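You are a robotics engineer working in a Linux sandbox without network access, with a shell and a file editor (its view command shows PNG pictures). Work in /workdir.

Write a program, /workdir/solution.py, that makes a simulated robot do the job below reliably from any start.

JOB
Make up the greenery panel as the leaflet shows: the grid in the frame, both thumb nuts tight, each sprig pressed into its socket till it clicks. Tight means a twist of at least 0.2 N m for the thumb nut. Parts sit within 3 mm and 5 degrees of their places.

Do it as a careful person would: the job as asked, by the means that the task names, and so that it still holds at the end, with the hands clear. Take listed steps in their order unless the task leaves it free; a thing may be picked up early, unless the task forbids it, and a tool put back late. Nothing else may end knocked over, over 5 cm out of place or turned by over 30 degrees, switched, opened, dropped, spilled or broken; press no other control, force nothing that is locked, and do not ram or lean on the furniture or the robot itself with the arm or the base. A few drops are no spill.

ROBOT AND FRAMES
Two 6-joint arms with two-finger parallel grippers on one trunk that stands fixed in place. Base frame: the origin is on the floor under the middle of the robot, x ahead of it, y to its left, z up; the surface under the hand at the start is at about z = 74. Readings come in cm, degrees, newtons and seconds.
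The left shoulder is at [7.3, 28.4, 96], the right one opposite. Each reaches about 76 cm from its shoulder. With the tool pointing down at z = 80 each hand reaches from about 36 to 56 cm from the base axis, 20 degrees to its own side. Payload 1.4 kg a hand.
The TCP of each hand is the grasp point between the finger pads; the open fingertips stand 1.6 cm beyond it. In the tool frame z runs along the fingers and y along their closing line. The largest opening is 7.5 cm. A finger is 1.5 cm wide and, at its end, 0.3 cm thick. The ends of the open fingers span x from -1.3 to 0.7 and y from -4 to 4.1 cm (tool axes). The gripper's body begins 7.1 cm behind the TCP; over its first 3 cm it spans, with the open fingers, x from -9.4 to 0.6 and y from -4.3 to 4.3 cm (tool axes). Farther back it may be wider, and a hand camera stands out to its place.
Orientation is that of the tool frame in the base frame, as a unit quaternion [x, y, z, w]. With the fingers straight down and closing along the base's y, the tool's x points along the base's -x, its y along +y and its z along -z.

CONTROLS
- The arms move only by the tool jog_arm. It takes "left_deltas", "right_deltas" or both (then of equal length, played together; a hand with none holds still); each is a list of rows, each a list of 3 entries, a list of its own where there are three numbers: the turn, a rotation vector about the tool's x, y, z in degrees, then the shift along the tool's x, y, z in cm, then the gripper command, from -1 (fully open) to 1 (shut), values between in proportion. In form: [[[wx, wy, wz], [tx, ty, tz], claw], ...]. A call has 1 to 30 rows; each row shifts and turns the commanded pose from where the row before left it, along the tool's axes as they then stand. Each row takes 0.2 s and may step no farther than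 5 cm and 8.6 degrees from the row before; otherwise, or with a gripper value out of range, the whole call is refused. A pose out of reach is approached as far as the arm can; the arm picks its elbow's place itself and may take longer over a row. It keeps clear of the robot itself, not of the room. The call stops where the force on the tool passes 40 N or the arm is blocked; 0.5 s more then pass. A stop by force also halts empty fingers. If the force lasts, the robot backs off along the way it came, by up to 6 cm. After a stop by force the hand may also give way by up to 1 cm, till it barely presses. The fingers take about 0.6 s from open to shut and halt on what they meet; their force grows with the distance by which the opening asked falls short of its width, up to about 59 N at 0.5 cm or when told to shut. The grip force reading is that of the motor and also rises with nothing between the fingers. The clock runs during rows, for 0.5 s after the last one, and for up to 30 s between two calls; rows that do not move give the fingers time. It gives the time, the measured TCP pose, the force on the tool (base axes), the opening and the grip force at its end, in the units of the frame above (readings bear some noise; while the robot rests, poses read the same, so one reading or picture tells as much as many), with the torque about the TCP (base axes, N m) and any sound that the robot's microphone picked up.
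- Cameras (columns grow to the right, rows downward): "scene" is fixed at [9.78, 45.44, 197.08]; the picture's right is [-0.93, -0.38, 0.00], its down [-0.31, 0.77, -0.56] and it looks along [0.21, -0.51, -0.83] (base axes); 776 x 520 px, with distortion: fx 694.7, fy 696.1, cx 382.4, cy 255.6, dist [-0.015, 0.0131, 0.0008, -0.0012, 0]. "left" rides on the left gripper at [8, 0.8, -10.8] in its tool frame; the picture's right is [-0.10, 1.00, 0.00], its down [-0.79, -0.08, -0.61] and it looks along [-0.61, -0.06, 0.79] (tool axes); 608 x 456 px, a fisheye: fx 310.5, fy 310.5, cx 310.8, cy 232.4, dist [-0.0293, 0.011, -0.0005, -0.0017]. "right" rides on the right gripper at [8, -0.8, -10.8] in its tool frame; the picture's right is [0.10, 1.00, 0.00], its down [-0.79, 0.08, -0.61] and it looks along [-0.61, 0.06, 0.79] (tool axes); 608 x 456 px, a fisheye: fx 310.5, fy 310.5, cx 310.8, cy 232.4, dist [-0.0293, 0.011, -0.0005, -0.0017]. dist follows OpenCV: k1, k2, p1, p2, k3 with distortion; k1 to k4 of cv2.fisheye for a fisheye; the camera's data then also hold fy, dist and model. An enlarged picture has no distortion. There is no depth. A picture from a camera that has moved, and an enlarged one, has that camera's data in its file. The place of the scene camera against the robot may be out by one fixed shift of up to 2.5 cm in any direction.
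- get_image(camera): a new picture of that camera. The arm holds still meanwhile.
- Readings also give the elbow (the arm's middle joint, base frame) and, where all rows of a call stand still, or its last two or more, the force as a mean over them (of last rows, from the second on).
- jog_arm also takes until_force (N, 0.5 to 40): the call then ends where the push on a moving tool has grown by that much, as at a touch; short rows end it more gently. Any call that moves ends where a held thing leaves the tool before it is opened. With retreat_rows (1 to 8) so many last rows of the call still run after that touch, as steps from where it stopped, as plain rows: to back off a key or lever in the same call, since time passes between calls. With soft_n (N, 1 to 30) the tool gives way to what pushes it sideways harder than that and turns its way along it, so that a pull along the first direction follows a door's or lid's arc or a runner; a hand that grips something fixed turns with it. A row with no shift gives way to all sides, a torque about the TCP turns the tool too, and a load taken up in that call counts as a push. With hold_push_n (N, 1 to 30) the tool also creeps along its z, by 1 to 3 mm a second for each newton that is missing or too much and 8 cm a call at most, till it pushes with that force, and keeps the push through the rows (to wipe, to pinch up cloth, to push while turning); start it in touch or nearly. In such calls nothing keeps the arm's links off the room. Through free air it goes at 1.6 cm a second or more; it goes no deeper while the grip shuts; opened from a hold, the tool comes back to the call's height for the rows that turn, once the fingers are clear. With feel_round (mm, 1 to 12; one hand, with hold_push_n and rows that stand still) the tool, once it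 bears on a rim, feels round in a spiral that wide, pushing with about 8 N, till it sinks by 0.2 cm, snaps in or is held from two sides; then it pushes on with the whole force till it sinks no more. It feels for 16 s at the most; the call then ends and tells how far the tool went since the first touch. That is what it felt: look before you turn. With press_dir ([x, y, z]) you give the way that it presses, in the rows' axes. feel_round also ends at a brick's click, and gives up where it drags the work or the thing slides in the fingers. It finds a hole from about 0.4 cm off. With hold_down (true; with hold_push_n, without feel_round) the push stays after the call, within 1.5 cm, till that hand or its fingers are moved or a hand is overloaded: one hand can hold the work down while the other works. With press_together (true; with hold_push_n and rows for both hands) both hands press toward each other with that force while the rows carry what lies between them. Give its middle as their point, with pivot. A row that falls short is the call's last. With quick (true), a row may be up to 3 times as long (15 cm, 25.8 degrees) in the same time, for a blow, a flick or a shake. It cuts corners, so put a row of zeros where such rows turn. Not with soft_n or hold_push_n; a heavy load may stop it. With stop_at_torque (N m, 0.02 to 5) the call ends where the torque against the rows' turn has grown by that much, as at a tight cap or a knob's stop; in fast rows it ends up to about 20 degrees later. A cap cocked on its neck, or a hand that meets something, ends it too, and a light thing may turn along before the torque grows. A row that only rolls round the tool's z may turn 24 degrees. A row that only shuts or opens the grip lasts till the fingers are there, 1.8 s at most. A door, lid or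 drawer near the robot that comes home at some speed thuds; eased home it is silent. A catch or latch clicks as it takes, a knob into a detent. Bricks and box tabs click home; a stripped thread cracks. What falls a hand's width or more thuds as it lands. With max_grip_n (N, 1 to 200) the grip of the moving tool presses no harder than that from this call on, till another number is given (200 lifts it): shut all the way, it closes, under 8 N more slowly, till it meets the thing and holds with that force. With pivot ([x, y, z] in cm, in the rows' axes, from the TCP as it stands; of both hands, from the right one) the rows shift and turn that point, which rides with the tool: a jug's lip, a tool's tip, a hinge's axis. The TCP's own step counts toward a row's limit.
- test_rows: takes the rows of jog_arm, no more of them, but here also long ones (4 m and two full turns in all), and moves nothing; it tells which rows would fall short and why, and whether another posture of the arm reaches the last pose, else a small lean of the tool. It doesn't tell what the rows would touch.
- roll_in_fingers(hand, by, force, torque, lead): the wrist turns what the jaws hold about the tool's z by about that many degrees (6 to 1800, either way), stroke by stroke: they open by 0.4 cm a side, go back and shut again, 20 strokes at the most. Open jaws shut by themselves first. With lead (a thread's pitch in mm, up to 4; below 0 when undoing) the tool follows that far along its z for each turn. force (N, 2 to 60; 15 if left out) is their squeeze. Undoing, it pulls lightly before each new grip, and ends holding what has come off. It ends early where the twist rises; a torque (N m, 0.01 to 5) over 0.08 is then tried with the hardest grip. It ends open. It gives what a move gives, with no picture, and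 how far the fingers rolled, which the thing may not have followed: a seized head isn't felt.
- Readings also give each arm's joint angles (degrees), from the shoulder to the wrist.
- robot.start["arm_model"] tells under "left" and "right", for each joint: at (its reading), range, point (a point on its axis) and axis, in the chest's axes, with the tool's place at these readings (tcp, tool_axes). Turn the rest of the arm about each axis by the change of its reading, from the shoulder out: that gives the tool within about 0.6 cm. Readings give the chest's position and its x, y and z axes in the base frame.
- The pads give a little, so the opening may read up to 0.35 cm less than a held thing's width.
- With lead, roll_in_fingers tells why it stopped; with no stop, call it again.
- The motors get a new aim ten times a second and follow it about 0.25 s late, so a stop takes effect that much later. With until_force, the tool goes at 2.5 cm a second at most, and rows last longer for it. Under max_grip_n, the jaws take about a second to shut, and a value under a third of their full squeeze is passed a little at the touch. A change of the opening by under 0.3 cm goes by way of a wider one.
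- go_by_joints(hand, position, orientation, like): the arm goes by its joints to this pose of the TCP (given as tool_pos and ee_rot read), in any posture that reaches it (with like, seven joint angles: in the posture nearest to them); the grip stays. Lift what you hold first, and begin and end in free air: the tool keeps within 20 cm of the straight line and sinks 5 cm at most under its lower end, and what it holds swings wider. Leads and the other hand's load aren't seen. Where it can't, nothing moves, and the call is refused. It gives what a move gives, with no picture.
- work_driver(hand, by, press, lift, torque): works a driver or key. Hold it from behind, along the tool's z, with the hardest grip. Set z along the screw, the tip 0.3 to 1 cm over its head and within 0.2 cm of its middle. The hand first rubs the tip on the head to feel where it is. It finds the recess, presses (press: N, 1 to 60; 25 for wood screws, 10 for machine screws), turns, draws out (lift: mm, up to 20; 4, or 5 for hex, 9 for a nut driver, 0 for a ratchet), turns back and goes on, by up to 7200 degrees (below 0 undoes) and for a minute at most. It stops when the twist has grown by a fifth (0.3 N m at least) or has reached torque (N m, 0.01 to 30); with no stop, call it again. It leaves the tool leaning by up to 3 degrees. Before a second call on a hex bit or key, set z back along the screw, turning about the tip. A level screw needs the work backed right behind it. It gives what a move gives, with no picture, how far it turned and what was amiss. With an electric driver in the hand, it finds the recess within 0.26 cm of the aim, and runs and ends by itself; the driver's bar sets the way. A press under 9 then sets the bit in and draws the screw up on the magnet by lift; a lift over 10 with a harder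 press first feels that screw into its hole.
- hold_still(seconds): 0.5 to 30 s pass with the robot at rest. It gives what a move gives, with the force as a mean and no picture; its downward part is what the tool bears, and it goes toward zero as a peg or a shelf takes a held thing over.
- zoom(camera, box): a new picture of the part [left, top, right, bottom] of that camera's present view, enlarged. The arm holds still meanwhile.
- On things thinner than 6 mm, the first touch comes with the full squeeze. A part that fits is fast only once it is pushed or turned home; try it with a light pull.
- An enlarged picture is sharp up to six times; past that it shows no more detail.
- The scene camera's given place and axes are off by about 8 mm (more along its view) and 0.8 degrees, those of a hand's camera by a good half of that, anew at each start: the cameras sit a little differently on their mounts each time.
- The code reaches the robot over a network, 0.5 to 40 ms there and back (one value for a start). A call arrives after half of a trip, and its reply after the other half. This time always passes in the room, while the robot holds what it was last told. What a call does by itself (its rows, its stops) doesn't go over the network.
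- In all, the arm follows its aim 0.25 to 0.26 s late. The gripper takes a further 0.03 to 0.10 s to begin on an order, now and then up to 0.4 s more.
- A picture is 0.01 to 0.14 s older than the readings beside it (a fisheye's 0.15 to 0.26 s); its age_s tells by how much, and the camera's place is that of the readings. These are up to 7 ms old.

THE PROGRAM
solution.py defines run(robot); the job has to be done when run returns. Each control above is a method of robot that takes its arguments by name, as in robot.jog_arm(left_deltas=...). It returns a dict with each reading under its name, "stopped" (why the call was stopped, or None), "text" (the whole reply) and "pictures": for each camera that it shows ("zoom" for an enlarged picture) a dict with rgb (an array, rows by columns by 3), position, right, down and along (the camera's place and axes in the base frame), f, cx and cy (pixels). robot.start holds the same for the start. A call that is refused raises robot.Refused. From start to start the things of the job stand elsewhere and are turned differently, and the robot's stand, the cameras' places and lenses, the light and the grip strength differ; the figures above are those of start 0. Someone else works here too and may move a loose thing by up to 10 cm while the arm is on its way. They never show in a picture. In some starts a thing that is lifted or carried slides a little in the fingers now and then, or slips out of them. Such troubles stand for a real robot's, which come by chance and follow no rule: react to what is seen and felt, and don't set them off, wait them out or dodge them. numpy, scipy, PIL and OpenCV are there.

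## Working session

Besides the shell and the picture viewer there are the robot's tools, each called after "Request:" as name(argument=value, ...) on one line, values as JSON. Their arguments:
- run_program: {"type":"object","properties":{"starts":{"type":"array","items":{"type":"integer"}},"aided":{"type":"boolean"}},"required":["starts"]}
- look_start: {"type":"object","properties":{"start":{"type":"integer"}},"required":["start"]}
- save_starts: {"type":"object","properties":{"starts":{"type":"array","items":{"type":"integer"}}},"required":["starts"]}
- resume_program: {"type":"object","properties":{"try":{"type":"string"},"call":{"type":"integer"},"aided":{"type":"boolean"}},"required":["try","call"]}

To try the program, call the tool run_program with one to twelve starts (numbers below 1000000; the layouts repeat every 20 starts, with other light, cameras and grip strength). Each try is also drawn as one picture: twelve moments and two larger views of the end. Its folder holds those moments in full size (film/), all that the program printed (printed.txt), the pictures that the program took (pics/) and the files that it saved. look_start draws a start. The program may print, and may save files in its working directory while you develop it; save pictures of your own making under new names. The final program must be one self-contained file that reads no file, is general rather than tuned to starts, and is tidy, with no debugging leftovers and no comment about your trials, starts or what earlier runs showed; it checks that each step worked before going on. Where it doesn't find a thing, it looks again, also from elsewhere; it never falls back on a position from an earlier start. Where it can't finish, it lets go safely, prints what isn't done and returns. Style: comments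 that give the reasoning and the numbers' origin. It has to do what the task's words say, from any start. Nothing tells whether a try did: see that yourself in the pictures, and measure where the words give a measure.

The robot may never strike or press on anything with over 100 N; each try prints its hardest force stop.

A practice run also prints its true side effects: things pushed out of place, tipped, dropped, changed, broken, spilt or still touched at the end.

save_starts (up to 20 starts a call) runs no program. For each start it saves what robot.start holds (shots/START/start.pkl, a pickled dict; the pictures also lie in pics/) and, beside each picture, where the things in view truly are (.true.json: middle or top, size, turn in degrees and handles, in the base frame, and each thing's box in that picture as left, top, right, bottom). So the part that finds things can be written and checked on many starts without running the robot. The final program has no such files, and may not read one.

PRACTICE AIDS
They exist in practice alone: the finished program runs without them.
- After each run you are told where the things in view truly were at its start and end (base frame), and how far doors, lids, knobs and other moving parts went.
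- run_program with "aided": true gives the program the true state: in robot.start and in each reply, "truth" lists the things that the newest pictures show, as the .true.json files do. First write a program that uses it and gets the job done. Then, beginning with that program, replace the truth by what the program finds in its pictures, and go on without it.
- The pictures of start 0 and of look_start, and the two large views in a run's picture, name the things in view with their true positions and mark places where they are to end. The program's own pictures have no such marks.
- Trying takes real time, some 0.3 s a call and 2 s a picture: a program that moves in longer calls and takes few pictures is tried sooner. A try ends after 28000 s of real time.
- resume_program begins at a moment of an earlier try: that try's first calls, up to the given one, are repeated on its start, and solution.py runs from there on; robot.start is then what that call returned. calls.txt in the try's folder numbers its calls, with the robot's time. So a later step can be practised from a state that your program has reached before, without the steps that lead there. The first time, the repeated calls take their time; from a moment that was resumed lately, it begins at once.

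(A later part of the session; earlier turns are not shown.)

```bash
cd /workdir && dev/sum.sh 40 | head -100; cat dev/sum.sh dev/lg.sh dev/build.sh; cat dev/hooks.py
```

```text
## 040_start80
== thumb nut 1: RIM
== yellow sprig 1: lay
== purple sprig 2: <TROUBLE the purple sprig does not click> lay
== purple sprig 2: MOVED < RIGHTED False> < NOTE 776 heard: pop>
## 040_start81
== thumb nut 1: < NOTE 106 right hand out of reach, approached as far as the arm can: row 13 (row 13: the arm would meet the robot's body; short b>
## 040_start82
## 040_start83
== purple sprig 1: lay
## 040_start84
## 040_start85
## 040_start86
## 040_start89
== thumb nut 2: < NOTE 322 right hand out of reach, approached as far as the arm can: row 1 (row 1: the arm can't take that pose from this posture>
## 040_start90
== thumb nut 1: RIM
## 040_start91
== thumb nut 2: RIM
== boxwood sprig 2: lay
== boxwood sprig 3: < STOP 760 stopped in row 17 (right hand): the held thing left the tool; the commanded pose is now the measured one> <TROUBLE what the right hand held has slipped out>
== boxwood sprig 3: MOVED < NOTE 815 heard: pop> lay lay MOVED RIM
== boxwood sprig 4: RIM < NOTE 1010 right hand out of reach, approached as far as the arm can: row 1 (row 1: the arm can't take that pose from this postur> < RIGHTED False> <TROUBLE a boxwood sprig slipped out of the fingers>
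== boxwood sprig 4: MOVED RIM RIM RIM RIM RIM <TROUBLE the boxwood sprig does not go into place> lay
== boxwood sprig 4: RIM < RIGHTED False> < RIGHTED False> <TROUBLE the boxwood sprig does not click> lay
== boxwood sprig 4: <ABORT>
## 040_start92
== yellow sprig 3: MOVED lay lay
== boxwood sprig 1: < STOP 753 stopped in row 11 (right hand): the held thing left the tool; the commanded pose is now the measured one> <TROUBLE what the right hand held has slipped out> < NOTE 754 heard: thud, thud>
== boxwood sprig 1: <TROUBLE a boxwood sprig is nowhere to be seen>
== boxwood sprig 4: <TROUBLE a boxwood sprig is nowhere to be seen>
== boxwood sprig 4: <TROUBLE a boxwood sprig is nowhere to be seen>
== boxwood sprig 4: <TROUBLE a boxwood sprig is nowhere to be seen>
== boxwood sprig 4: <TROUBLE a boxwood sprig is nowhere to be seen>
== boxwood sprig 4: <TROUBLE a boxwood sprig is nowhere to be seen>
== boxwood sprig 4: <TROUBLE a boxwood sprig is nowhere to be seen>
## 040_start93
#!/bin/bash
# sum.sh run: the notable lines of each try
for d in /workdir/runs/$(printf %03d $1)_start*; do echo "## ${d##*/}"; awk '/^==/{s=$0; sub(/ [0-9.]+ [0-9.]+$/,"",s)} /^(TROUBLE|BLOCKED|PATHCLEAR|SHORT| RIM| RIGHTED|  NOTE|  STOP|MOVED|ASIDE|HALTED|ABORT|lay|Traceback)/{if(s!=""){printf "\n%s:", s; s=""}; if($1~/lay|MOVED|RIM|ASIDE|HALTED/) printf " %s",$1; else printf " <%s>", substr($0,1,130)} END{print ""}' $d/log.txt | sed -E 's/ +/ /g' | grep -v '^$'; done
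#!/bin/bash
# lg.sh run start [from-pattern]: compact log
f=$(printf "/workdir/runs/%03d_start%s/log.txt" $1 $2)
awk '/^  #/{sub(/ +#/,"");sub(/ look/,"L");sub(/ zoom/,"Z");p=p" #"$0;next}{print $0 p;p=""}' $f | tr -s ' '
#!/bin/bash
# build.sh [extra python line]: development build
cd /workdir; cat src/*.py dev/hooks.py > dev/sol.py; cp dev/sol.py solution.py; echo "$1" >> solution.py; python3 -m pyflakes solution.py 2>/dev/null
python3 -c "import ast;ast.parse(open('/workdir/solution.py').read())"


# ---- development hooks (never part of the final file)
import pickle as _pickle
np.set_printoptions(precision=2, suppress=True, linewidth=190)
def log(*a):
    with open('log.txt', 'a') as f: print(*[round(float(x), 2) if isinstance(x, (float, np.floating)) else x for x in a], file=f)
class _P(_pickle.Pickler):
    def persistent_id(s, o):
        if isinstance(o, Picture):
            for k in ('smooth', 'colours', 'clear'): o.__dict__.pop(k, None)
            o.masks = {}
        if isinstance(o, type) and globals().get(o.__name__) is o and o.__module__ == __name__: return 'class ' + o.__name__
        if isinstance(o, Room) and not s.room: return 'room'
        return 'robot' if o is s.robot and o is not None else None
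def dump(o, f, robot=None, room=False):
    with open(f, 'wb') as fh: p = _P(fh); p.robot = robot; p.room = room; p.dump(o)
def undump(f, robot=None):
    import os
    u = _pickle.Unpickler(open(f, 'rb'))
    u.persistent_load = lambda i: robot if i == 'robot' else undump(os.path.dirname(f) + '/room.pkl') if i == 'room' else globals()[i[6:]]
    return u.load()
_count = [0]; _last = [0]; STEP_CALLS = 260
class Abort(BaseException): pass
class Counting:
    def __init__(s, r): s._r = r; s.start = r.start; s.Refused = r.Refused
    def __getattr__(s, n):
        f = getattr(s._r, n)
        def g(**k):
            _count[0] += 1
            if _count[0] - _last[0] > STEP_CALLS: log('ABORT'); raise Abort
            r = f(**k)
            if n == 'jog_arm':
                h = 'left' if 'left_deltas' in k else 'right'; rows = k[h + '_deltas']
                with open('trace.txt', 'a') as t: print(_count[0], r['time_s'], h[0], len(rows), np.sum([x[0] for x in rows], 0), np.sum([x[1] for x in rows], 0), '->', r[h + '_tool_pos'], r[h + '_wrist_force'], r[h + '_moment'], r[h + '_finger_gap'], bool(r['stopped']), 'snap' in r['text'], file=t)
            if r.get('stopped') and 'as was asked' not in r['stopped'] and 'amount asked' not in r['stopped'] and 'bears again' not in r['stopped']: log('  STOP', _count[0], r['stopped'][:150])
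            for l in r['text'].splitlines():
                if l.startswith('heard') and 'snap' not in l or 'out of reach' in l: log('  NOTE', _count[0], l[:220])
            return r
        return g
def checkpoint(job, left):
    import os
    if not os.path.exists('room.pkl'): dump(job.room, 'room.pkl', room=True)
    _last[0] = _count[0]
    dump((job, left, _count[0]), f'cp{left}.pkl', job.robot); log('checkpoint', left, 'call', _count[0])
def _wrap(name):
    f = getattr(Arm, name)
    def g(arm, *a):
        import os, copy
        p = f(arm, *a); os.makedirs('p', exist_ok=True)
        q = copy.copy(p); q.rgb = cv2.imencode('.jpg', p.rgb[:, :, ::-1], [1, 97, cv2.IMWRITE_JPEG_SAMPLING_FACTOR, cv2.IMWRITE_JPEG_SAMPLING_FACTOR_444])[1]; q.arm = copy.copy(arm); q.arm.lens = q.arm.reply = None
        J = _job[0]
        dump((q, a, J.in_hand, J.held, J.things, J.grid, J.frame), f'p/{_count[0]}.pkl', arm.robot); log(f'  #{_count[0]}', name)
        return p
    setattr(Arm, name, g)
_job = [None]
_wrap('look'); _wrap('zoom')
RESUME = None
def run(robot):
    robot = Counting(robot)
    if RESUME:
        job, left, _count[0] = undump(RESUME, robot)
        for arm in job.arms: arm.read(robot.start)
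        every = Job.steps
        Job.steps = lambda s: list(every(s))[-left:][:LIMIT]
    else:
        job = Job(robot); every = Job.steps
        Job.steps = lambda s: [x for x in every(s) if not any(k in x[0] for k in SKIP)]
    _job[0] = job
    _last[0] = _count[0]
    try: job.do()
    except Abort: print('aborted')
    except Exception:
        import traceback; log(traceback.format_exc()); raise
LIMIT = None; SKIP = ()
def log_path(job, arm, path):
    c = job.clearance(arm, path, arm.gap).min()
    if c < 0.8: log('PATHCLEAR', _count[0], c)
def log_heads(pics):
    for kind in (NUT, *PLANTING): log('heads', kind.name, np.array([s for s, _ in find_heads(pics, kind)[:kind.count + 2]]))
def only(table):
    import os
    s = int(os.getcwd().split('start')[-1]) % 20
    def plant_at(job, kind, xy):
        if not hasattr(job, 'picked'): job.picked = {}
        t = job.picked.setdefault(xy, min((t for t in job.things if t.kind == kind and not t.fitted), key=lambda t: norm(t.centre[:2] - xy)))
        old = Job.plan
        Job.plan = lambda j, thing, *a: old(j, thing, *a) if thing is t or thing.kind != kind else Plan(np.inf, None, thing, None)
        try: job.plant(kind)
        finally: Job.plan = old
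    def steps(job):
        yield "finding the parts", job.survey
        yield "the grid in the frame", job.seat_grid
        for kind, *xy in table[s]: yield kind.name, partial(plant_at, job, kind, tuple(xy))
    Job.steps = steps
FALLEN = {0: [(YELLOW, 28, -68), (PURPLE, 41, -46)], 3: [(PURPLE, 38, -47)], 7: [(YELLOW, 71, -33)], 8: [(WHITE, 33, -31)], 10: [(YELLOW, 51, -26)],
          11: [(BOXWOOD, 39, -46)], 14: [(PURPLE, 52, -27), (YELLOW, 74, -34)], 16: [(WHITE, 36, -19)], 19: [(YELLOW, 40, -2), (WHITE, 74, 13), (BOXWOOD, 73, -2)], 9: [(YELLOW, 25, -28)]}
def drops(table):
    """table: start -> {step name: fraction of the first carry at which the thing is let fall}"""
    import os
    todo = dict(table[int(os.getcwd().split('start')[-1])]); now = [None]
    attempt, travel, every = Job.attempt, Cell.travel, Job.steps
    names = list(todo)
    def my_attempt(job, name, *a): now[0] = name; return attempt(job, name, *a)
    def my_travel(job, arm, goal, load=None):
        if load is None or todo.get(now[0]) is None: return travel(job, arm, goal, load)
        f = todo.pop(now[0]); path = job.route(arm, goal, load)
        arm.follow(path[:max(1, round(f * len(path)))], 4.0)
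        log('DROP', arm.T[:3, 3]); arm.set_gap(min(arm.gap + 2.5, 7.5)); arm.pause(3); arm.shut(40)
        raise Trouble('dropped on purpose')
    Job.attempt, Cell.travel = my_attempt, my_travel
    Job.steps = lambda job: [x for i, x in enumerate(every(job)) if i < 2 or x[0] in names]
G_, N1, N2, W1 = 'the grid in the frame', 'thumb nut 1', 'thumb nut 2', 'white sprig 1'
Y1, Y2, Y3, Y4 = (f'yellow sprig {i}' for i in (1, 2, 3, 4))
import os as _os
START = int(_os.getcwd().split('start')[-1]) if 'start' in _os.getcwd() else -1
def tilts(angles):
    """each sprig is stood on its socket with the next of these tilts"""
    upright, plant, now = Handler.upright, Job.plant, {}
    def my_plant(job, kind, n): now['a'] = now.setdefault((kind, n), angles[len(now) % len(angles)]); log('TILT', now['a']); return plant(job, kind, n)
    def my_upright(job, R, foot):
        T = upright(job, R, foot); foot = np.asarray(foot, float)
        return T if job.held.kind == NUT else pose(rot(T[:3, 1] * now['a']), foot) @ shift(-foot) @ T
    Handler.upright, Job.plant = my_upright, my_plant
```

```bash
cd /workdir && cat src/10_core.py src/20_parts.py src/30_kin.py src/40_pic.py
```

```text
import itertools
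from collections import namedtuple
from contextlib import suppress
from functools import cached_property, partial

import cv2
import numpy as np
from scipy import ndimage
from scipy.optimize import least_squares
from scipy.spatial.transform import Rotation


class Trouble(Exception):
    """A step did not work out; the hand is empty or can safely let go."""


# ---------------------------------------------------------------------------
# Geometry (cm and degrees throughout; a pose is a 4 x 4 matrix)
# ---------------------------------------------------------------------------

ZERO, UP = np.zeros(3), np.array([0.0, 0.0, 1.0])


def norm(v):
    return np.linalg.norm(v, axis=-1)


def unit(v):
    v = np.asarray(v, float)
    return v / (norm(v)[..., None] + 1e-12)


def sind(angle):
    return np.sin(np.radians(angle))


def cosd(angle):
    return np.cos(np.radians(angle))


def atan2d(y, x):
    return np.degrees(np.arctan2(y, x))


def angle_between(a, b):
    return atan2d(norm(np.cross(a, b)), np.sum(a * b, -1))


def rot(vector):
    return Rotation.from_rotvec(vector, degrees=True).as_matrix()


def rotvec(matrix):
    return Rotation.from_matrix(matrix).as_rotvec(degrees=True)


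def about(axis, angle):
    """Rotation matrices about the x, y or z axis (0, 1, 2), for any array of angles."""
    i, j = (axis + 1) % 3, (axis + 2) % 3
    R = np.zeros(np.shape(angle) + (3, 3))
    R[..., axis, axis] = 1
    R[..., i, i] = R[..., j, j] = cosd(angle)
    R[..., j, i] = sind(angle)
    R[..., i, j] = -R[..., j, i]
    return R


def swing(a, b):
    """The smallest rotation that takes direction a to direction b."""
    return rot(unit(np.cross(a, b) + [1e-9, 0, 0]) * angle_between(a, b))


def pose(R, p):
    T = np.zeros(np.broadcast_shapes(np.shape(R)[:-2], np.shape(p)[:-1]) + (4, 4))
    T[..., :3, :3], T[..., :3, 3], T[..., 3, 3] = R, p, 1
    return T


def shift(p):
    return pose(np.eye(3), p)


def flat_pose(x, y, yaw, z):
    return pose(about(2, yaw), [x, y, z])


def raised(T, height):
    return shift(height * UP) @ T


def yaw_of(T):
    return atan2d(T[..., 1, 0], T[..., 0, 0])


def inv(T):
    Rt = np.swapaxes(T[..., :3, :3], -1, -2)
    return pose(Rt, -(Rt @ T[..., :3, 3:])[..., 0])


def apply(T, points):
    """Points carried by one pose, or (n x 3) points by each of several poses."""
    if T.ndim == 2:
        return np.asarray(points, float) @ T[:3, :3].T + T[:3, 3]
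    return np.asarray(points, float) @ np.swapaxes(T[..., :3, :3], -1, -2) + T[..., None, :3, 3]


def nudge(T, x):
    """T turned by x[:3] and shifted by x[3:6] in its own axes."""
    return T @ pose(rot(x[:3]), x[3:6])


def lattice(*axes):
    """All combinations of the given values, one per row."""
    return np.stack(np.meshgrid(*axes, indexing="ij"), -1).reshape(-1, len(axes)).astype(float)


# ---------------------------------------------------------------------------
# The parts. Sizes were measured in enlarged pictures; each origin is the
# middle of the part's underside, with x along its long side.
# ---------------------------------------------------------------------------

TABLE = 74.0                       # height of the work surface, as the task gives it

FRAME_OUTER = (14.5, 9.78)         # half length and half width
FRAME_INNER = (13.0, 8.26)
FRAME_RIM, FRAME_FLOOR = 2.08, 0.9  # heights of the rim and of the back board

PITCH, ROW = 6.8, 5.89             # the sockets form equilateral triangles
GRID_BORDER = (12.6, 7.9)          # middle lines of the outer bars
BAR = 0.31                         # width and height of a bar
SOCKET_RADIUS, SOCKET_TOP = 0.65, 1.77
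STUD_X = 11.22                     # the eyes and the studs lie on the long middle line
STUD_RADIUS, STUD_TOP = 0.29, 2.7
EYE_RADIUS, EYE_TOP = 0.85, 0.8
NECK_RADIUS = 0.76                 # of a nut
STEM_RADIUS, STEM_LENGTH = 0.28, 1.2
COLLAR_RADIUS, COLLAR_LENGTH = 0.63, 1.0
SPRIG_HEIGHT = 3.85                # from the stem's tip to the middle of the head
SPRIG_REST = 57                    # its tilt when it lies on its head and the stem's tip
FLATNESS = np.array([1, 1, 0.83])  # a head is a flattened ball

# Nuts and sprigs have their origin in the middle of the head and z pointing away from the foot.
# Each kind: its colour, how many there are, the head's radius, and its middle over the foot.
Kind = namedtuple("Kind", "name colour count radius height")
NUT = Kind("thumb nut", "yellow", 2, 1.25, 1.4)
WHITE = Kind("white sprig", "white", 1, 2.17, SPRIG_HEIGHT)
YELLOW = Kind("yellow sprig", "yellow", 4, 2.35, SPRIG_HEIGHT)
PURPLE = Kind("purple sprig", "purple", 2, 2.17, SPRIG_HEIGHT)
BOXWOOD = Kind("boxwood sprig", "boxwood", 4, 2.25, SPRIG_HEIGHT)

# The leaflet's steps 4 to 7 with the sockets of its view from above. The pattern is the
# same after half a turn, so it does not matter which way round the grid lies.
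PLANTING = {
    WHITE: [(0, 0)],
    YELLOW: [(PITCH, 0), (-PITCH, 0), (PITCH / 2, ROW), (-PITCH / 2, -ROW)],
    PURPLE: [(-PITCH / 2, ROW), (PITCH / 2, -ROW)],
    BOXWOOD: [(1.5 * PITCH, ROW), (1.5 * PITCH, -ROW), (-1.5 * PITCH, ROW), (-1.5 * PITCH, -ROW)],
}
SOCKETS = np.array([socket for sockets in PLANTING.values() for socket in sockets], float)


# ---------------------------------------------------------------------------
# Arm kinematics. Lengths and ranges are those of robot.start["arm_model"].
# ---------------------------------------------------------------------------

SIDE = {"left": -1, "right": 1}    # the two arms' joints 1, 5 and 6 count in opposite senses
UPPER_ARM, FOREARM, WRIST, CRANK = 26.40, 25.22, 7.40, 13.76
WRIST_TO_TCP = np.array([4.40, 0.0, 16.63])
# The elbow is straight at CRANK degrees. It is kept 22 degrees from there, as the lever by which
# joint friction shows as a force on the tool goes to nothing in a straight arm.
JOINT_LOW = np.array([-148.0, -88.0, 36.0, -88.0, 2.0, -118.0])
JOINT_HIGH = np.array([173.0, 118.0, 175.0, 88.0, 178.0, 118.0])
# The robot's own base plate, which reaches over the table's edge: its corners and its top.
PLATE_LOW, PLATE_HIGH, PLATE_TOP = (-9.0, -44.0), (16.0, 44.0), 86.0


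def shoulder(hand):
    return np.array([6.0, -30.0 * SIDE[hand], 96.0])


def forward(hand, q):
    """TCP poses for joint angles (... x 6)."""
    q, side = np.asarray(q, float), SIDE[hand]
    links = np.cumsum(q[..., 1:4], -1) - [0, CRANK, 0]
    lengths = np.array([UPPER_ARM, FOREARM, WRIST])
    radius, heading = 2.0 + sind(links) @ lengths, side * q[..., 0]
    wrist = np.stack([radius * cosd(heading), radius * sind(heading), cosd(links) @ lengths], -1)
    R = (about(2, heading) @ about(1, links[..., 2])
         @ about(0, side * (q[..., 4] - 90)) @ about(2, side * q[..., 5]))
    return pose(R, shoulder(hand) + wrist + R @ WRIST_TO_TCP)


def inverse(hand, T):
    """Joint angles for TCP poses; the elbow comes out straight where a pose is too far."""
    R, side = T[..., :3, :3], SIDE[hand]
    wrist = T[..., :3, 3] - R @ WRIST_TO_TCP - shoulder(hand)
    heading = atan2d(wrist[..., 1], wrist[..., 0])
    local = about(2, -heading) @ R
    pitch = atan2d(local[..., 0, 2], local[..., 2, 2]) % 360
    lean = -np.degrees(np.arcsin(np.clip(local[..., 1, 2], -1, 1)))
    roll = atan2d(local[..., 1, 0], local[..., 1, 1])
    r = norm(wrist[..., :2]) - 2.0 - WRIST * sind(pitch)
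    z = wrist[..., 2] - WRIST * cosd(pitch)
    cosine = np.clip((r * r + z * z - UPPER_ARM ** 2 - FOREARM ** 2) / (2 * UPPER_ARM * FOREARM), -1, 1)
    bend = np.degrees(np.arccos(cosine))
    upper = atan2d(r, z) - atan2d(FOREARM * sind(bend), UPPER_ARM + FOREARM * cosine)
    elbow = bend + CRANK
    return np.stack([side * heading, upper, elbow, pitch - upper - elbow, 90 + side * lean, side * roll], -1)


def joint_margin(q):
    return np.minimum(q - JOINT_LOW, JOINT_HIGH - q).min(-1)


def hand_axes(heading, lean):
    """Fingers that close along a level line and lean from straight down toward the heading.

    The camera is on the side away from the heading, so a lean brings it lower.
    """
    return about(2, heading) @ about(1, 180.0 - np.asarray(lean))


def nominal_mount(hand):
    """The hand camera's pose in the tool frame, as the task gives it."""
    side = SIDE[hand]
    along = unit([-0.609, 0.060 * side, 0.791])
    down = unit(np.cross(along, [0.0975 * side, 0.995, 0.0]))
    return pose(np.column_stack([np.cross(down, along), down, along]), [8.0, -0.8 * side, -10.8])


class ArmErrors:
    """How an arm truly stands for given motor readings.

    The numbers are the joints' offsets, their sag under the arm's weight, the turn and shift
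    of the arm's foot, the turn of the camera about the fingertips, a scale, and a shift of the
    hand on the wrist. Fitted to views of the grid and the frame they bring the readings' error
    from degrees and centimetres down to about 0.2 degrees and 0.1 cm. SPREAD is the size to be
    expected of each.
    """
    SPREAD = np.array([1, 1, 1, 3, 2, 2, 0.5, 0.5, 0.6, 0.4, 0.5, 0.6, 0.3, 0.5, 0.5, 0.4, 0.2, 0.3, 0.1, 0.002,
                       0.15, 0.1, 0.05])

    def __init__(self, hand):
        self.hand = hand
        self.values = np.zeros(len(self.SPREAD))
        self.mount_at_tips = nominal_mount(hand)

    def tool(self, q, values=None):
        x = self.values if values is None else values
        links = np.cumsum(q[..., 1:4], -1) - [0, CRANK, 0]
        upper, fore, tool = np.moveaxis(sind(links), -1, 0)
        # Each joint sags with the level reach of the links beyond it.
        levers = np.stack([1.3 * upper + fore + 0.3 * tool, fore + 0.3 * tool, tool,
                           cosd(q[..., 4]) * cosd(links[..., 2])], -1)
        bent = q + x[:6]
        bent[..., 1:5] += x[6:10] * levers
        foot = shoulder(self.hand)
        T = pose(rot(x[10:13]), x[13:16]) @ shift(-foot) @ forward(self.hand, bent) @ shift(x[20:23])
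        T[..., :3, 3] = foot + T[..., :3, 3] * (1 + x[19])
        return T

    def mount(self, values=None):
        x = self.values if values is None else values
        return pose(rot(x[16:19]), Fingers.TIP) @ shift(-Fingers.TIP) @ self.mount_at_tips

    def reading(self, T):
        """The pose to command so that the tool truly stands at T."""
        aim = T
        for _ in range(3):
            q = inverse(self.hand, aim)
            aim = forward(self.hand, q) @ inv(self.tool(q)) @ T
        return aim


# ---------------------------------------------------------------------------
# Pictures and colours
# ---------------------------------------------------------------------------

def log_colour(rgb):
    """log(R/G), log(B/G) and log brightness; shade changes only the last of them."""
    logs = np.log(rgb + 4.0)       # the 4 calms the grain of nearly black pixels
    return np.stack([logs[..., 0] - logs[..., 1], logs[..., 2] - logs[..., 1], logs[..., 1]], -1)


def table_colour(rgb):
    """The table is the bluest large thing in view; its colour takes out a camera's cast."""
    colours = log_colour(cv2.GaussianBlur(rgb.astype(np.float32), (0, 0), 1.0)).reshape(-1, 3)
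    colours = colours[(colours[:, 2] > 3.6) & (np.abs(colours[:, 1]) < 0.3)]
    blueness = colours[:, 1] - colours[:, 0]
    return np.median(colours[blueness > np.percentile(blueness, 97) - 0.12], 0)


def above(value, limit, width):
    """A soft 'value > limit', from 0 to 1."""
    return np.clip(0.5 + (value - limit) / width, 0.0, 1.0)


def likeness(colours, name):
    """How much colours, taken relative to the table's, look like the named material (0 to 1).

    Typical (red, blue) values: hand and grid (0.16, -0.15), white flower and paper
    (0.16, -0.26), wood (0.38, -0.54), yellow grass and brass (0.35, -1.3), boxwood
    (-0.25, -0.9), purple (0.45, 0.5). The limits lie halfway between neighbours.
    """
    red, blue, light = np.moveaxis(colours, -1, 0)
    if name == "table":
        return above(blue - red, -0.17, 0.1) * above(0.2, np.hypot(red, blue), 0.06)
    if name == "hand":
        return above(0.14, np.hypot(red - 0.16, blue + 0.15), 0.1) * above(-0.1, light, 0.3)
    if name == "wood":
        return above(red, 0.26, 0.1) * above(-0.27, blue, 0.1) * above(blue, -0.85, 0.15)
    if name == "yellow":
        return above(-0.82, blue, 0.2) * above(red, 0.15, 0.1) * above(0.65, red, 0.1)
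    if name == "boxwood":
        return above(-0.25, blue, 0.15) * above(0.29, np.abs(red + 0.26), 0.1)
    if name == "stem":             # light thrown back by wood moves it from (-0.2, -0.4) to (0.1, -1.0)
        return above(-0.19, red + 0.45 * blue, 0.1) * above(0.2, red, 0.1)
    if name == "purple":
        return above(red + blue, 0.33, 0.2) * above(blue, -0.05, 0.1)
    if name == "white":
        return above(0.11, np.abs(red - 0.16), 0.06) * above(0.17, np.abs(blue + 0.31), 0.06)
    raise ValueError(name)


def sample(image, uv):
    """The image's values at pixel positions (... x 2), interpolated."""
    flat = np.clip(uv, -1e4, 1e4).reshape(-1, 2).astype(np.float32)
    count = len(flat)
    flat = np.pad(flat, ((0, 1000 - count % 1000), (0, 0))).reshape(-1, 1000, 2)
    values = cv2.remap(image, flat, None, cv2.INTER_LINEAR, borderMode=cv2.BORDER_REPLICATE)
    return values.reshape((-1,) + image.shape[2:])[:count].reshape(uv.shape[:-1] + image.shape[2:])


def finger_corners(side, gap):
    """Corners of one finger's plate in the tool frame: straight toward the camera, slanted behind."""
    outline = [(0.7, 1.6, 0.3), (-0.45, 1.6, 0.3), (-4.3, -3.0, 1.0), (-7.0, -6.5, 1.6), (0.7, -6.5, 2.3)]
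    return np.array([(x, side * (gap / 2 + y), z) for x, z, thick in outline for y in (0, thick)])


HAND_BODY = lattice([-11.5, 0.9], [-5.0, 5.0], [-6.3, -10.5])


class Picture:
    """A picture with its lens; T is the camera's pose as well as it is known."""

    def __init__(self, data, tint, arm=None):
        self.rgb, self.tint, self.arm = data["rgb"], tint, arm
        self.size = np.array(self.rgb.shape[1::-1])
        self.focal = np.array([data["f"], data.get("fy", data["f"])])
        self.centre = np.array([data["cx"], data["cy"]]) - 0.5    # given from the pixels' corners
        self.model, self.dist = data.get("model"), data.get("dist")
        axes = np.column_stack([data["right"], data["down"], data["along"]])
        self.stand = pose(Rotation.from_matrix(axes).as_matrix(), data["position"])
        if arm:
            self.q, self.gap = arm.q, arm.gap
        self.masks = {}

    @property
    def T(self):
        return self.arm.errors.tool(self.q) @ self.arm.errors.mount() if self.arm else self.stand

    def pixels(self, P):
        """Pixel positions of points given in the camera's axes."""
        k = self.dist
        if self.model == "fisheye":
            r = np.hypot(P[..., 0], P[..., 1]) + 1e-9
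            theta = np.arctan2(r, P[..., 2])
            xy = P[..., :2] * (theta * self.fisheye_gain(theta) / r)[..., None]
        else:
            xy = P[..., :2] / np.maximum(P[..., 2:], 1e-2)
            if self.model:
                x, y = xy[..., 0], xy[..., 1]
                r2 = np.minimum(x * x + y * y, 1.0)
                gain = 1 + r2 * (k[0] + r2 * (k[1] + r2 * k[4]))
                xy = np.stack([x * gain + 2 * k[2] * x * y + k[3] * (r2 + 2 * x * x),
                               y * gain + k[2] * (r2 + 2 * y * y) + 2 * k[3] * x * y], -1)
        return xy * self.focal + self.centre

    def fisheye_gain(self, theta):
        k, t2 = self.dist, np.minimum(theta, 1.4) ** 2
        return 1 + t2 * (k[0] + t2 * (k[1] + t2 * (k[2] + t2 * k[3])))

    def rays(self, uv):
        """Unit lines of sight, in the camera's axes, through pixel positions."""
        xy = (np.asarray(uv, float) - self.centre) / self.focal
        if self.model == "fisheye":
            r = theta = norm(xy)[..., None] + 1e-9
            for _ in range(5):
                theta = r / self.fisheye_gain(theta)
            return np.concatenate([xy / r * np.sin(theta), np.cos(theta)], -1)
        ray = np.concatenate([xy, np.ones_like(xy[..., :1])], -1)
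        for _ in range(3 if self.model else 0):
            ray[..., :2] += xy - (self.pixels(ray) - self.centre) / self.focal
        return unit(ray)

    def project(self, points):
        return self.pixels(apply(inv(self.T), points))

    def on_plane(self, uv, z):
        T = self.T
        ray = self.rays(uv) @ T[:3, :3].T
        return T[:3, 3] + ray * ((z - T[2, 3]) / ray[..., 2:])

    @cached_property
    def smooth(self):
        return cv2.GaussianBlur(self.rgb.astype(np.float32), (0, 0), 0.8 if self.model else 1.3)

    @cached_property
    def colours(self):
        return (log_colour(self.smooth) - self.tint).astype(np.float32)

    def mask(self, name):
        if name not in self.masks:
            self.masks[name] = likeness(self.colours, name).astype(np.float32)
        return self.masks[name]

    @cached_property
    def clear(self):
        """1 where the picture shows the room, 0 at its border and on the camera's own hand."""
        clear = np.zeros(self.size[::-1], np.uint8)
        clear[2:-2, 2:-2] = 1
        if self.model == "fisheye":      # its corners are black
            clear &= cv2.circle(np.zeros_like(clear), tuple(self.centre.astype(int).tolist()), 332, 1, -1)
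        if self.arm:
            to_camera = inv(self.arm.errors.mount())
            for corners in (finger_corners(1, self.gap), finger_corners(-1, self.gap), HAND_BODY):
                for triangle in itertools.combinations(apply(to_camera, corners), 3):
                    rim = np.linspace(triangle, np.roll(triangle, -1, 0), 4, False, axis=1).reshape(-1, 3)
                    cv2.fillPoly(clear, [np.clip(self.pixels(rim), -3e4, 3e4).astype(np.int32)], 0)
        return clear.astype(np.float32)

    def sees(self, uv):
        return sample(self.clear, uv) > 0.99
```

```bash
cd /workdir && cat src/50_fit.py
```

```text
# ---------------------------------------------------------------------------
# Fitting the parts' outlines to pictures
# ---------------------------------------------------------------------------
# A shape has outline(eye): points on its visible edges as seen from eye, with the direction
# of the edge and the outward side at each; and contrast(points, inner, outer): how much the
# colours on the two sides of an edge look like its own at those points. Its swell is how much
# larger or smaller it may look all round, which must not be taken for nearer or farther.

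def straight(a, b, outward, spacing, trim=0.0):
    """Outline rows (point, direction, outward) along the line from a to b."""
    a, b = np.asarray(a, float), np.asarray(b, float)
    length, along = norm(b - a), unit(b - a)
    steps = np.linspace(trim, length - trim, max(2, round((length - 2 * trim) / spacing)))
    return np.array([(a + t * along, along, outward) for t in steps])


def arc(centre, radius, toward, span, count):
    """Outline rows on a level circle, within span degrees of the direction toward."""
    outward = about(2, np.linspace(-span, span, count)) @ unit(np.multiply(toward, [1, 1, 0]))
    return np.stack([centre + radius * outward, np.cross(UP, outward), outward], 1)


def flanks(eye, foot, top, radius, spacing):
    """Outline rows on both sides of a cylinder."""
    side = unit(np.cross(np.subtract(top, foot), eye - foot))
    return np.concatenate([straight(foot + radius * s, top + radius * s, s, spacing) for s in (side, -side)])


def post(eye, foot, top, radius):
    """Outline rows all round an upright cylinder."""
    foot, top = np.asarray(foot, float), np.asarray(top, float)
    return np.concatenate([arc(top, radius, (top - eye) * np.sign(eye[2] - top[2]), 80, 18),
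                           arc(foot, radius, (eye - foot) * np.sign(eye[2] - foot[2]), 80, 18),
                           flanks(eye, foot + 0.1 * UP, top - 0.1 * UP, radius, 0.1)])


def find_edges(pic, shape, T, reach):
    """Search across a shape's outline (at pose T in the camera's axes) for its true edges.

    Returns the outline points that were found, for each the normal of the plane through the
    camera and the edge, and the number of points that were in view.
    """
    rows = shape.outline(inv(T)[:3, 3])
    points = apply(T, rows[:, 0])
    across = unit(np.cross(points, rows[:, 1] @ T[:3, :3].T))
    across *= np.sign(np.sum(across * (rows[:, 2] @ T[:3, :3].T), 1))[:, None]
    # Samples lie half a blur width apart; the two sides' colours are read four samples off.
    step = np.median(norm(np.vstack([points, T[:3, 3]]))) / pic.focal[0] * (0.5 if pic.model else 1.2)
    half = int(max(reach / step, 3)) + 4
    offsets = np.arange(-half, half + 1) * step
    uv = pic.pixels(points[:, None] + across[:, None] * offsets[:, None])
    rgb = sample(pic.smooth, uv)
    colours = log_colour(rgb) - pic.tint
    slope = norm(rgb[:, 5:-3] - rgb[:, 3:-5])
    in_view = pic.sees(uv) | isinstance(shape, Fingers)
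    fitting = shape.contrast(rows[:, 0], colours[:, :-8], colours[:, 8:]) * in_view[:, :-8] * in_view[:, 8:]
    peak = (slope[:, 1:-1] >= slope[:, :-2]) & (slope[:, 1:-1] > slope[:, 2:])
    merit = peak * (fitting * slope)[:, 1:-1] * (1 - 0.5 * (offsets[5:-5] / offsets[-5]) ** 2)
    n, best = np.arange(len(rows)), merit.argmax(1) + 1
    found = (merit.max(1) > 0) & (fitting[n, best] > 0.5)
    before, at, after = slope[n, best - 1], slope[n, best], slope[n, best + 1]
    offset = offsets[best + 4] + 0.5 * step * (before - after) / np.minimum(before - 2 * at + after, -1e-6)
    sight = unit(points + across * offset[:, None])
    normals = unit(across - sight * np.sum(across * sight, 1)[:, None])
    return rows[found, 0], normals[found], int(np.sum(in_view[:, half - 4] & in_view[:, half + 4]))


class Fit:
    """The pose place(x) that lays a shape's outline on its edges in the pictures.

    x is held near 0 within spread. reaches are the search widths, round by round. The pose is
    in the frame in which the cameras are given (the room if they are left out). support is
    the share of the visible outline that lies on edges, count the number of such points.
    """

    def __init__(self, pics, shape, place, spread, reaches, cameras=None):
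        views = [inv(T) for T in cameras or [pic.T for pic in pics]]
        spread = np.asarray(spread, float)
        x = np.zeros(len(spread) + 1)      # in units of spread; the last is the swell
        for reach in reaches:
            found = [find_edges(pic, shape, view @ place(x[:-1] * spread), reach) for pic, view in zip(pics, views)]
            distance = np.mean([norm((view @ place(x[:-1] * spread))[:3, 3]) for view in views])
            scale = reach / 5 / distance

            def misses(y):
                T, swell = place(y[:-1] * spread), y[-1] * shape.swell
                return np.concatenate([np.sum(unit(apply(view @ T, points) + swell * normals) * normals, 1)
                                       for view, (points, normals, _) in zip(views, found)]) / scale

            for _ in range(4):     # Gauss-Newton steps in which stray edges count for little
                miss = misses(x)
                slopes = np.column_stack([(misses(x + d) - miss) / 1e-4 for d in np.eye(len(x)) * 1e-4])
                weighted = slopes.T / (1 + miss ** 2) / 10     # about 10 neighbours share one error
                x = x - np.linalg.solve(weighted @ slopes + np.eye(len(x)), weighted @ miss + x)
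        self.x, self.T = x[:-1] * spread, place(x[:-1] * spread)
        self.covariance = np.linalg.inv(weighted @ slopes + np.eye(len(x)))[:-1, :-1] * np.outer(spread, spread)
        self.count = int(np.sum(np.abs(misses(x)) < 2))
        self.support = self.count / max(1, sum(seen for _, _, seen in found))


def fit_near(pics, shape, guess, turn, level, height, reaches):
    """A fit round a guess that may be tilted and turned by turn (two angles), and shifted by level and height."""
    return Fit(pics, shape, lambda x: pose(guess[:3, :3] @ rot(x[:3]), guess[:3, 3] + x[3:]),
               [turn[0], turn[0], turn[1], level, level, height], reaches)


class Fingers:
    """The outline of the open fingers' last 2.5 cm, in the tool frame."""
    swell = 0.0
    TIP = np.array([0.7, 0.0, 1.6])     # midway between the corners nearest the camera
    # Each edge: its ends, with y counted from the pad, and its outward side.
    EDGES = [((0.7, 0.33, 1.3), (0.7, 0.78, -1.1), (0, 1, 0)), ((0.7, 0.1, 1.62), (0.7, 0.2, 1.62), (0.8, 0, 0.6)),
             ((0.6, 0, 1.51), (-0.3, 0, 1.45), (0, -1, 0)), ((-0.42, 0, 1.33), (-2.0, 0, -0.62), (0, -1, 0))]

    def __init__(self, gap):
        rows = np.concatenate([straight(a, b, out, 0.2) for a, b, out in self.EDGES])
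        rows[:, 0, 1] += gap / 2
        self.rows = np.concatenate([rows, rows * [1, -1, 1]])

    def outline(self, eye):
        return self.rows

    @staticmethod
    def contrast(points, inner, outer):
        return (likeness(inner, "hand") * above(norm(outer - inner), 0.18, 0.1)
                * above(outer[..., 2], inner[..., 2], 0.2))


def find_mount(hand, pics):
    """The camera's true pose in the tool frame, from where the fingers show in its pictures."""
    fingers, mount = Fingers(pics[0].gap), nominal_mount(hand)
    grey = np.mean([pic.mask("hand") for pic in pics], 0)     # the background changes, the fingers stay
    sideways = np.arange(-1.4, 1.41, 0.07)                    # three times the mount's usual error
    shifts = lattice(sideways, sideways, np.arange(-1.8, 1.81, 0.3)) @ mount[:3, :3].T
    inner, outer = (sample(grey, pics[0].pixels(apply(inv(mount), shifts[:, None] + fingers.rows[:, 0]
                                                      + d * fingers.rows[:, 2]))) for d in (-0.12, 0.12))
    tip = fingers.TIP + shifts[(inner - outer).mean(1).argmax()]
    fit = Fit(pics, fingers, lambda x: pose(about(2, x[3]), tip + x[:3]) @ shift(-fingers.TIP),
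              [0.3] * 4, (0.2, 0.12, 0.08), [mount] * len(pics))
    if fit.support < 0.4:
        raise Trouble(f"the {hand} camera does not show its fingers")
    return inv(fit.T) @ mount


class Frame:
    """The wooden frame: its outline and that of its back board within the rim."""
    swell = 0.0
    cue_height = 1.5
    least_support = 0.55

    @staticmethod
    def outline(eye):
        rows = []
        for axis, sign in itertools.product((0, 1), (1, -1)):
            out, along = np.eye(3)[axis] * sign, np.eye(3)[1 - axis]
            # A wall that faces the eye is seen down to its foot; otherwise its top edge shows.
            for half, z in ((FRAME_OUTER, 0.0 if eye @ out > FRAME_OUTER[axis] else FRAME_RIM),
                            (FRAME_INNER, FRAME_RIM if eye @ out > FRAME_INNER[axis] else FRAME_FLOOR)):
                middle, end = out * half[axis] + UP * z, along * half[1 - axis]
                edge = straight(middle - end, middle + end, out, 0.5, 0.6)
                if z == 0.0:       # a grey stop on the table hides the middle of each side's foot
                    edge = edge[np.abs(edge[:, 0] @ along) > 0.68 * half[1 - axis]]
                rows.append(edge)
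        return np.concatenate(rows)

    @staticmethod
    def contrast(points, inner, outer):
        outside = np.any(np.abs(points[:, :2]) > np.add(FRAME_INNER, 0.5), 1)[:, None]
        brown_in, brown_out = (above(side[..., 0], 0.26, 0.1) for side in (inner, outer))
        lighter = inner[..., 2] - outer[..., 2]
        return brown_in * np.where(outside, 1 - brown_out, brown_out * above(lighter, 0.1, 0.1))

    @staticmethod
    def cue(pic, uv):
        return sample(pic.mask("wood") - pic.mask("table"), uv)

    @staticmethod
    def pattern(xy):
        beyond = (np.abs(xy) - FRAME_OUTER).max(-1)
        return (beyond < 0) * np.where(beyond > -3, 1.0, 0.3) - (beyond > 0) * (beyond < 3)


class Studs:
    """The flanks of the frame's two studs, bright steel against the wood; the held grid hides their ends."""
    swell = 0.03

    @staticmethod
    def outline(eye):
        feet = np.array([(x, 0, FRAME_FLOOR + 0.1) for x in (STUD_X, -STUD_X)])
        return np.concatenate([flanks(eye, foot, foot + 1.4 * UP, STUD_RADIUS, 0.05) for foot in feet])

    @staticmethod
    def contrast(points, inner, outer):
        return above(outer[..., 0] - inner[..., 0], 0.06, 0.04) * above(inner[..., 2] - outer[..., 2], -0.6, 0.2)


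def grid_bars():
    """The grid's long bars as outline rows on their middle lines, clear of the sockets."""
    (x, y), z, rows = GRID_BORDER, BAR / 2, []
    for side in (1, -1):
        inner = [((0, 0), (side * PITCH, 0)), ((side * PITCH, 0), (side * STUD_X, 0))]
        for k in (-PITCH, 0, PITCH):
            corners = [(k, 0), (k - PITCH / 2, side * ROW), (k + PITCH / 2, side * ROW)]
            inner += itertools.combinations(corners, 2)
        border = [((-x, side * y), (x, side * y)), ((side * x, -y), (side * x, y))]
        for bars, trim in ((inner, 1.3), (border, 0.6)):
            rows += [straight((*a, z), (*b, z), unit([a[1] - b[1], b[0] - a[0], 0]), 0.7, trim) for a, b in bars]
    return np.concatenate(rows)


class Grid:
    """The lattice grid: both edges of its dark bars, and the far rims of its sockets and eyes."""
    swell = 0.02
    cue_height = BAR / 2
    least_support = 0.45           # in the frame, the rim hides some of the outer bars
    BARS = grid_bars()

    @classmethod
    def outline(cls, eye):
        middle, along, side = cls.BARS.transpose(1, 0, 2)
        facing = np.sign(np.sum((eye - middle) * side, 1))[:, None]
        corner = (side - facing * UP) * BAR / 2
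        rows = [np.stack([middle + s * corner, along, s * side], 1) for s in (1, -1)]
        tops = [((*xy, SOCKET_TOP), SOCKET_RADIUS) for xy in SOCKETS]
        tops += [((x, 0, EYE_TOP), EYE_RADIUS) for x in (STUD_X, -STUD_X)]
        return np.concatenate(rows + [arc(top, radius, top - eye, 90, 7) for top, radius in tops])

    @staticmethod
    def contrast(points, inner, outer):
        return above(outer[..., 2] - inner[..., 2], 0.25, 0.2)

    @staticmethod
    def cue(pic, uv):
        light = sample(pic.colours, uv)[..., 2]
        return np.minimum(cv2.morphologyEx(light, cv2.MORPH_BLACKHAT, np.ones((7, 7))), 0.6)

    @classmethod
    def pattern(cls, xy):
        distance = norm(xy[..., None, :] - cls.BARS[:, 0, :2]).min(-1)
        ridge, near = np.exp(-(distance / 0.7) ** 2), distance < 2.5
        return (ridge - ridge[near].mean()) * near


class Socket:
    """One socket, about the middle of its top: dark against the wood, and its hole darker still."""
    swell = 0.02

    @staticmethod
    def outline(eye):
        return np.concatenate([post(eye, -SOCKET_TOP * UP, ZERO, SOCKET_RADIUS), arc(ZERO, 0.29, eye, 170, 30)])

    @staticmethod
    def contrast(points, inner, outer):
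        return above(outer[..., 2] - inner[..., 2], 0.25, 0.2) * above(0.3, norm(inner[..., :2] - [0.14, -0.25]), 0.1)


class Nut:
    """A thumb nut's head, and as much of its neck as stands out from behind that."""
    swell = 0.01

    @staticmethod
    def outline(eye):
        neck = post(eye, -NUT.height * UP, -0.6 * UP, NECK_RADIUS)
        sight = neck[:, None, 0] + np.linspace(-3, 3, 40)[:, None] * unit(eye)
        on_head = ((norm(sight[..., :2]) < 1.3) & (np.abs(sight[..., 2]) < 0.7)).any(1)
        return np.concatenate([post(eye, -0.595 * UP, 0.595 * UP, 1.267), neck[~on_head]])

    @staticmethod
    def contrast(points, inner, outer):
        return above(outer[..., 1] - inner[..., 1], 0.25, 0.2) * above(inner[..., 0], 0.05, 0.1)


class Head:
    """A sprig's head, apart from where the stem stands out from it."""
    swell = 0.2

    def __init__(self, kind):
        self.kind = kind

    def outline(self, eye):
        ball = arc(ZERO, self.kind.radius, (1, 0, 0), 178.5, 120) @ swing(UP, eye / FLATNESS).T
        return ball[ball[:, 2, 2] > -0.85] * FLATNESS

    def contrast(self, points, inner, outer):
        return likeness(inner, self.kind.colour) * (1 - likeness(outer, self.kind.colour))


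class Stem(Head):
    """A sprig's green stem and collar, as far as they show. Both have a chamfer of about 0.08 cm."""
    swell = 0.02
    TIP, SHOULDER = -SPRIG_HEIGHT * UP, (STEM_LENGTH - SPRIG_HEIGHT) * UP

    def outline(self, eye):
        outward = (eye - self.TIP) * np.sign(eye[2] - self.TIP[2])
        stem = np.concatenate([arc(self.TIP, STEM_RADIUS - 0.07, outward, 70, 9),
                               flanks(eye, self.TIP + 0.1 * UP, self.SHOULDER - 0.1 * UP, STEM_RADIUS, 0.1)])
        rim = arc(self.SHOULDER, COLLAR_RADIUS - 0.1, outward, 75, 21)
        collar = flanks(eye, self.SHOULDER + 0.15 * UP, self.SHOULDER + (COLLAR_LENGTH - 0.1) * UP, COLLAR_RADIUS, 0.1)
        sight = stem[:, None, 0] - self.SHOULDER + np.linspace(-2, 2, 41)[:, None] * unit(eye - self.TIP)
        on_collar = (norm(sight[..., :2]) < COLLAR_RADIUS) & (sight[..., 2] > 0.03)
        rows = np.concatenate([stem[~on_collar.any(1)], rim[:5], rim[-5:], collar])
        return rows[self.shows(rows[:, 0], eye)]

    def shows(self, points, eye):
        """Whether points are neither behind the head nor, if that is green too, in front of it."""
        points, sight = points / FLATNESS, unit((eye - points) / FLATNESS)
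        in_front = (np.sum(points * sight, -1) > 0) & (self.kind != BOXWOOD)
        return in_front | (norm(np.cross(points, sight)) > self.kind.radius + 0.2)

    def contrast(self, points, inner, outer):
        return likeness(inner, "stem") * (1 - likeness(outer, "stem"))


def match_from_above(pic, shape, z, near=None, within=6.0):
    """Rough pose of the frame or grid: its pattern is tried on the picture laid flat."""
    cell, half = 0.5, 42           # 21 cm from the middle holds either pattern at any turn
    if near is None:               # everything that the arms can reach
        low, high, yaws = np.array([10.0, -70.0]), np.array([75.0, 70.0]), np.arange(0, 180, 4)
    else:
        low, high, yaws = near[:2, 3] - within, near[:2, 3] + within, yaw_of(near) + np.arange(-9, 10, 3)
    xs, ys = (np.arange(a - half * cell, b + half * cell, cell / 2) - cell / 4 for a, b in zip(low, high))
    xs, ys = xs[:len(xs) // 2 * 2], ys[:len(ys) // 2 * 2]
    uv = pic.project(lattice(xs, ys, [z + shape.cue_height])).reshape(len(xs), len(ys), 2)
    cue = cv2.resize(shape.cue(pic, uv) * pic.sees(uv), None, fx=0.5, fy=0.5, interpolation=cv2.INTER_AREA)
    span = np.arange(-half, half + 1)
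    cells = lattice(span, span).reshape(len(span), len(span), 2)
    pattern = shape.pattern(cells * cell).astype(np.float32)
    best = (-np.inf, None)
    for yaw in yaws:
        turned = sample(pattern, (cells @ about(2, yaw)[:2, :2])[..., ::-1] + half)
        scores = cv2.matchTemplate(cue, turned, cv2.TM_CCORR)
        if scores.max() > best[0]:
            place = low + np.array(np.unravel_index(scores.argmax(), scores.shape)) * cell
            best = (scores.max(), flat_pose(*place, yaw, z))
    return best[1]


def fit_panel(pic, shape, guess, reaches=(1.5, 1.0, 0.6, 0.35, 0.2)):
    """The frame's or grid's pose in one picture, or None if too little of it is made out."""
    fit = Fit([pic], shape, lambda x: nudge(guess, x), [3, 3, 3, 2, 2, 2], reaches)
    return fit if fit.count > 120 and fit.support > shape.least_support else None
```

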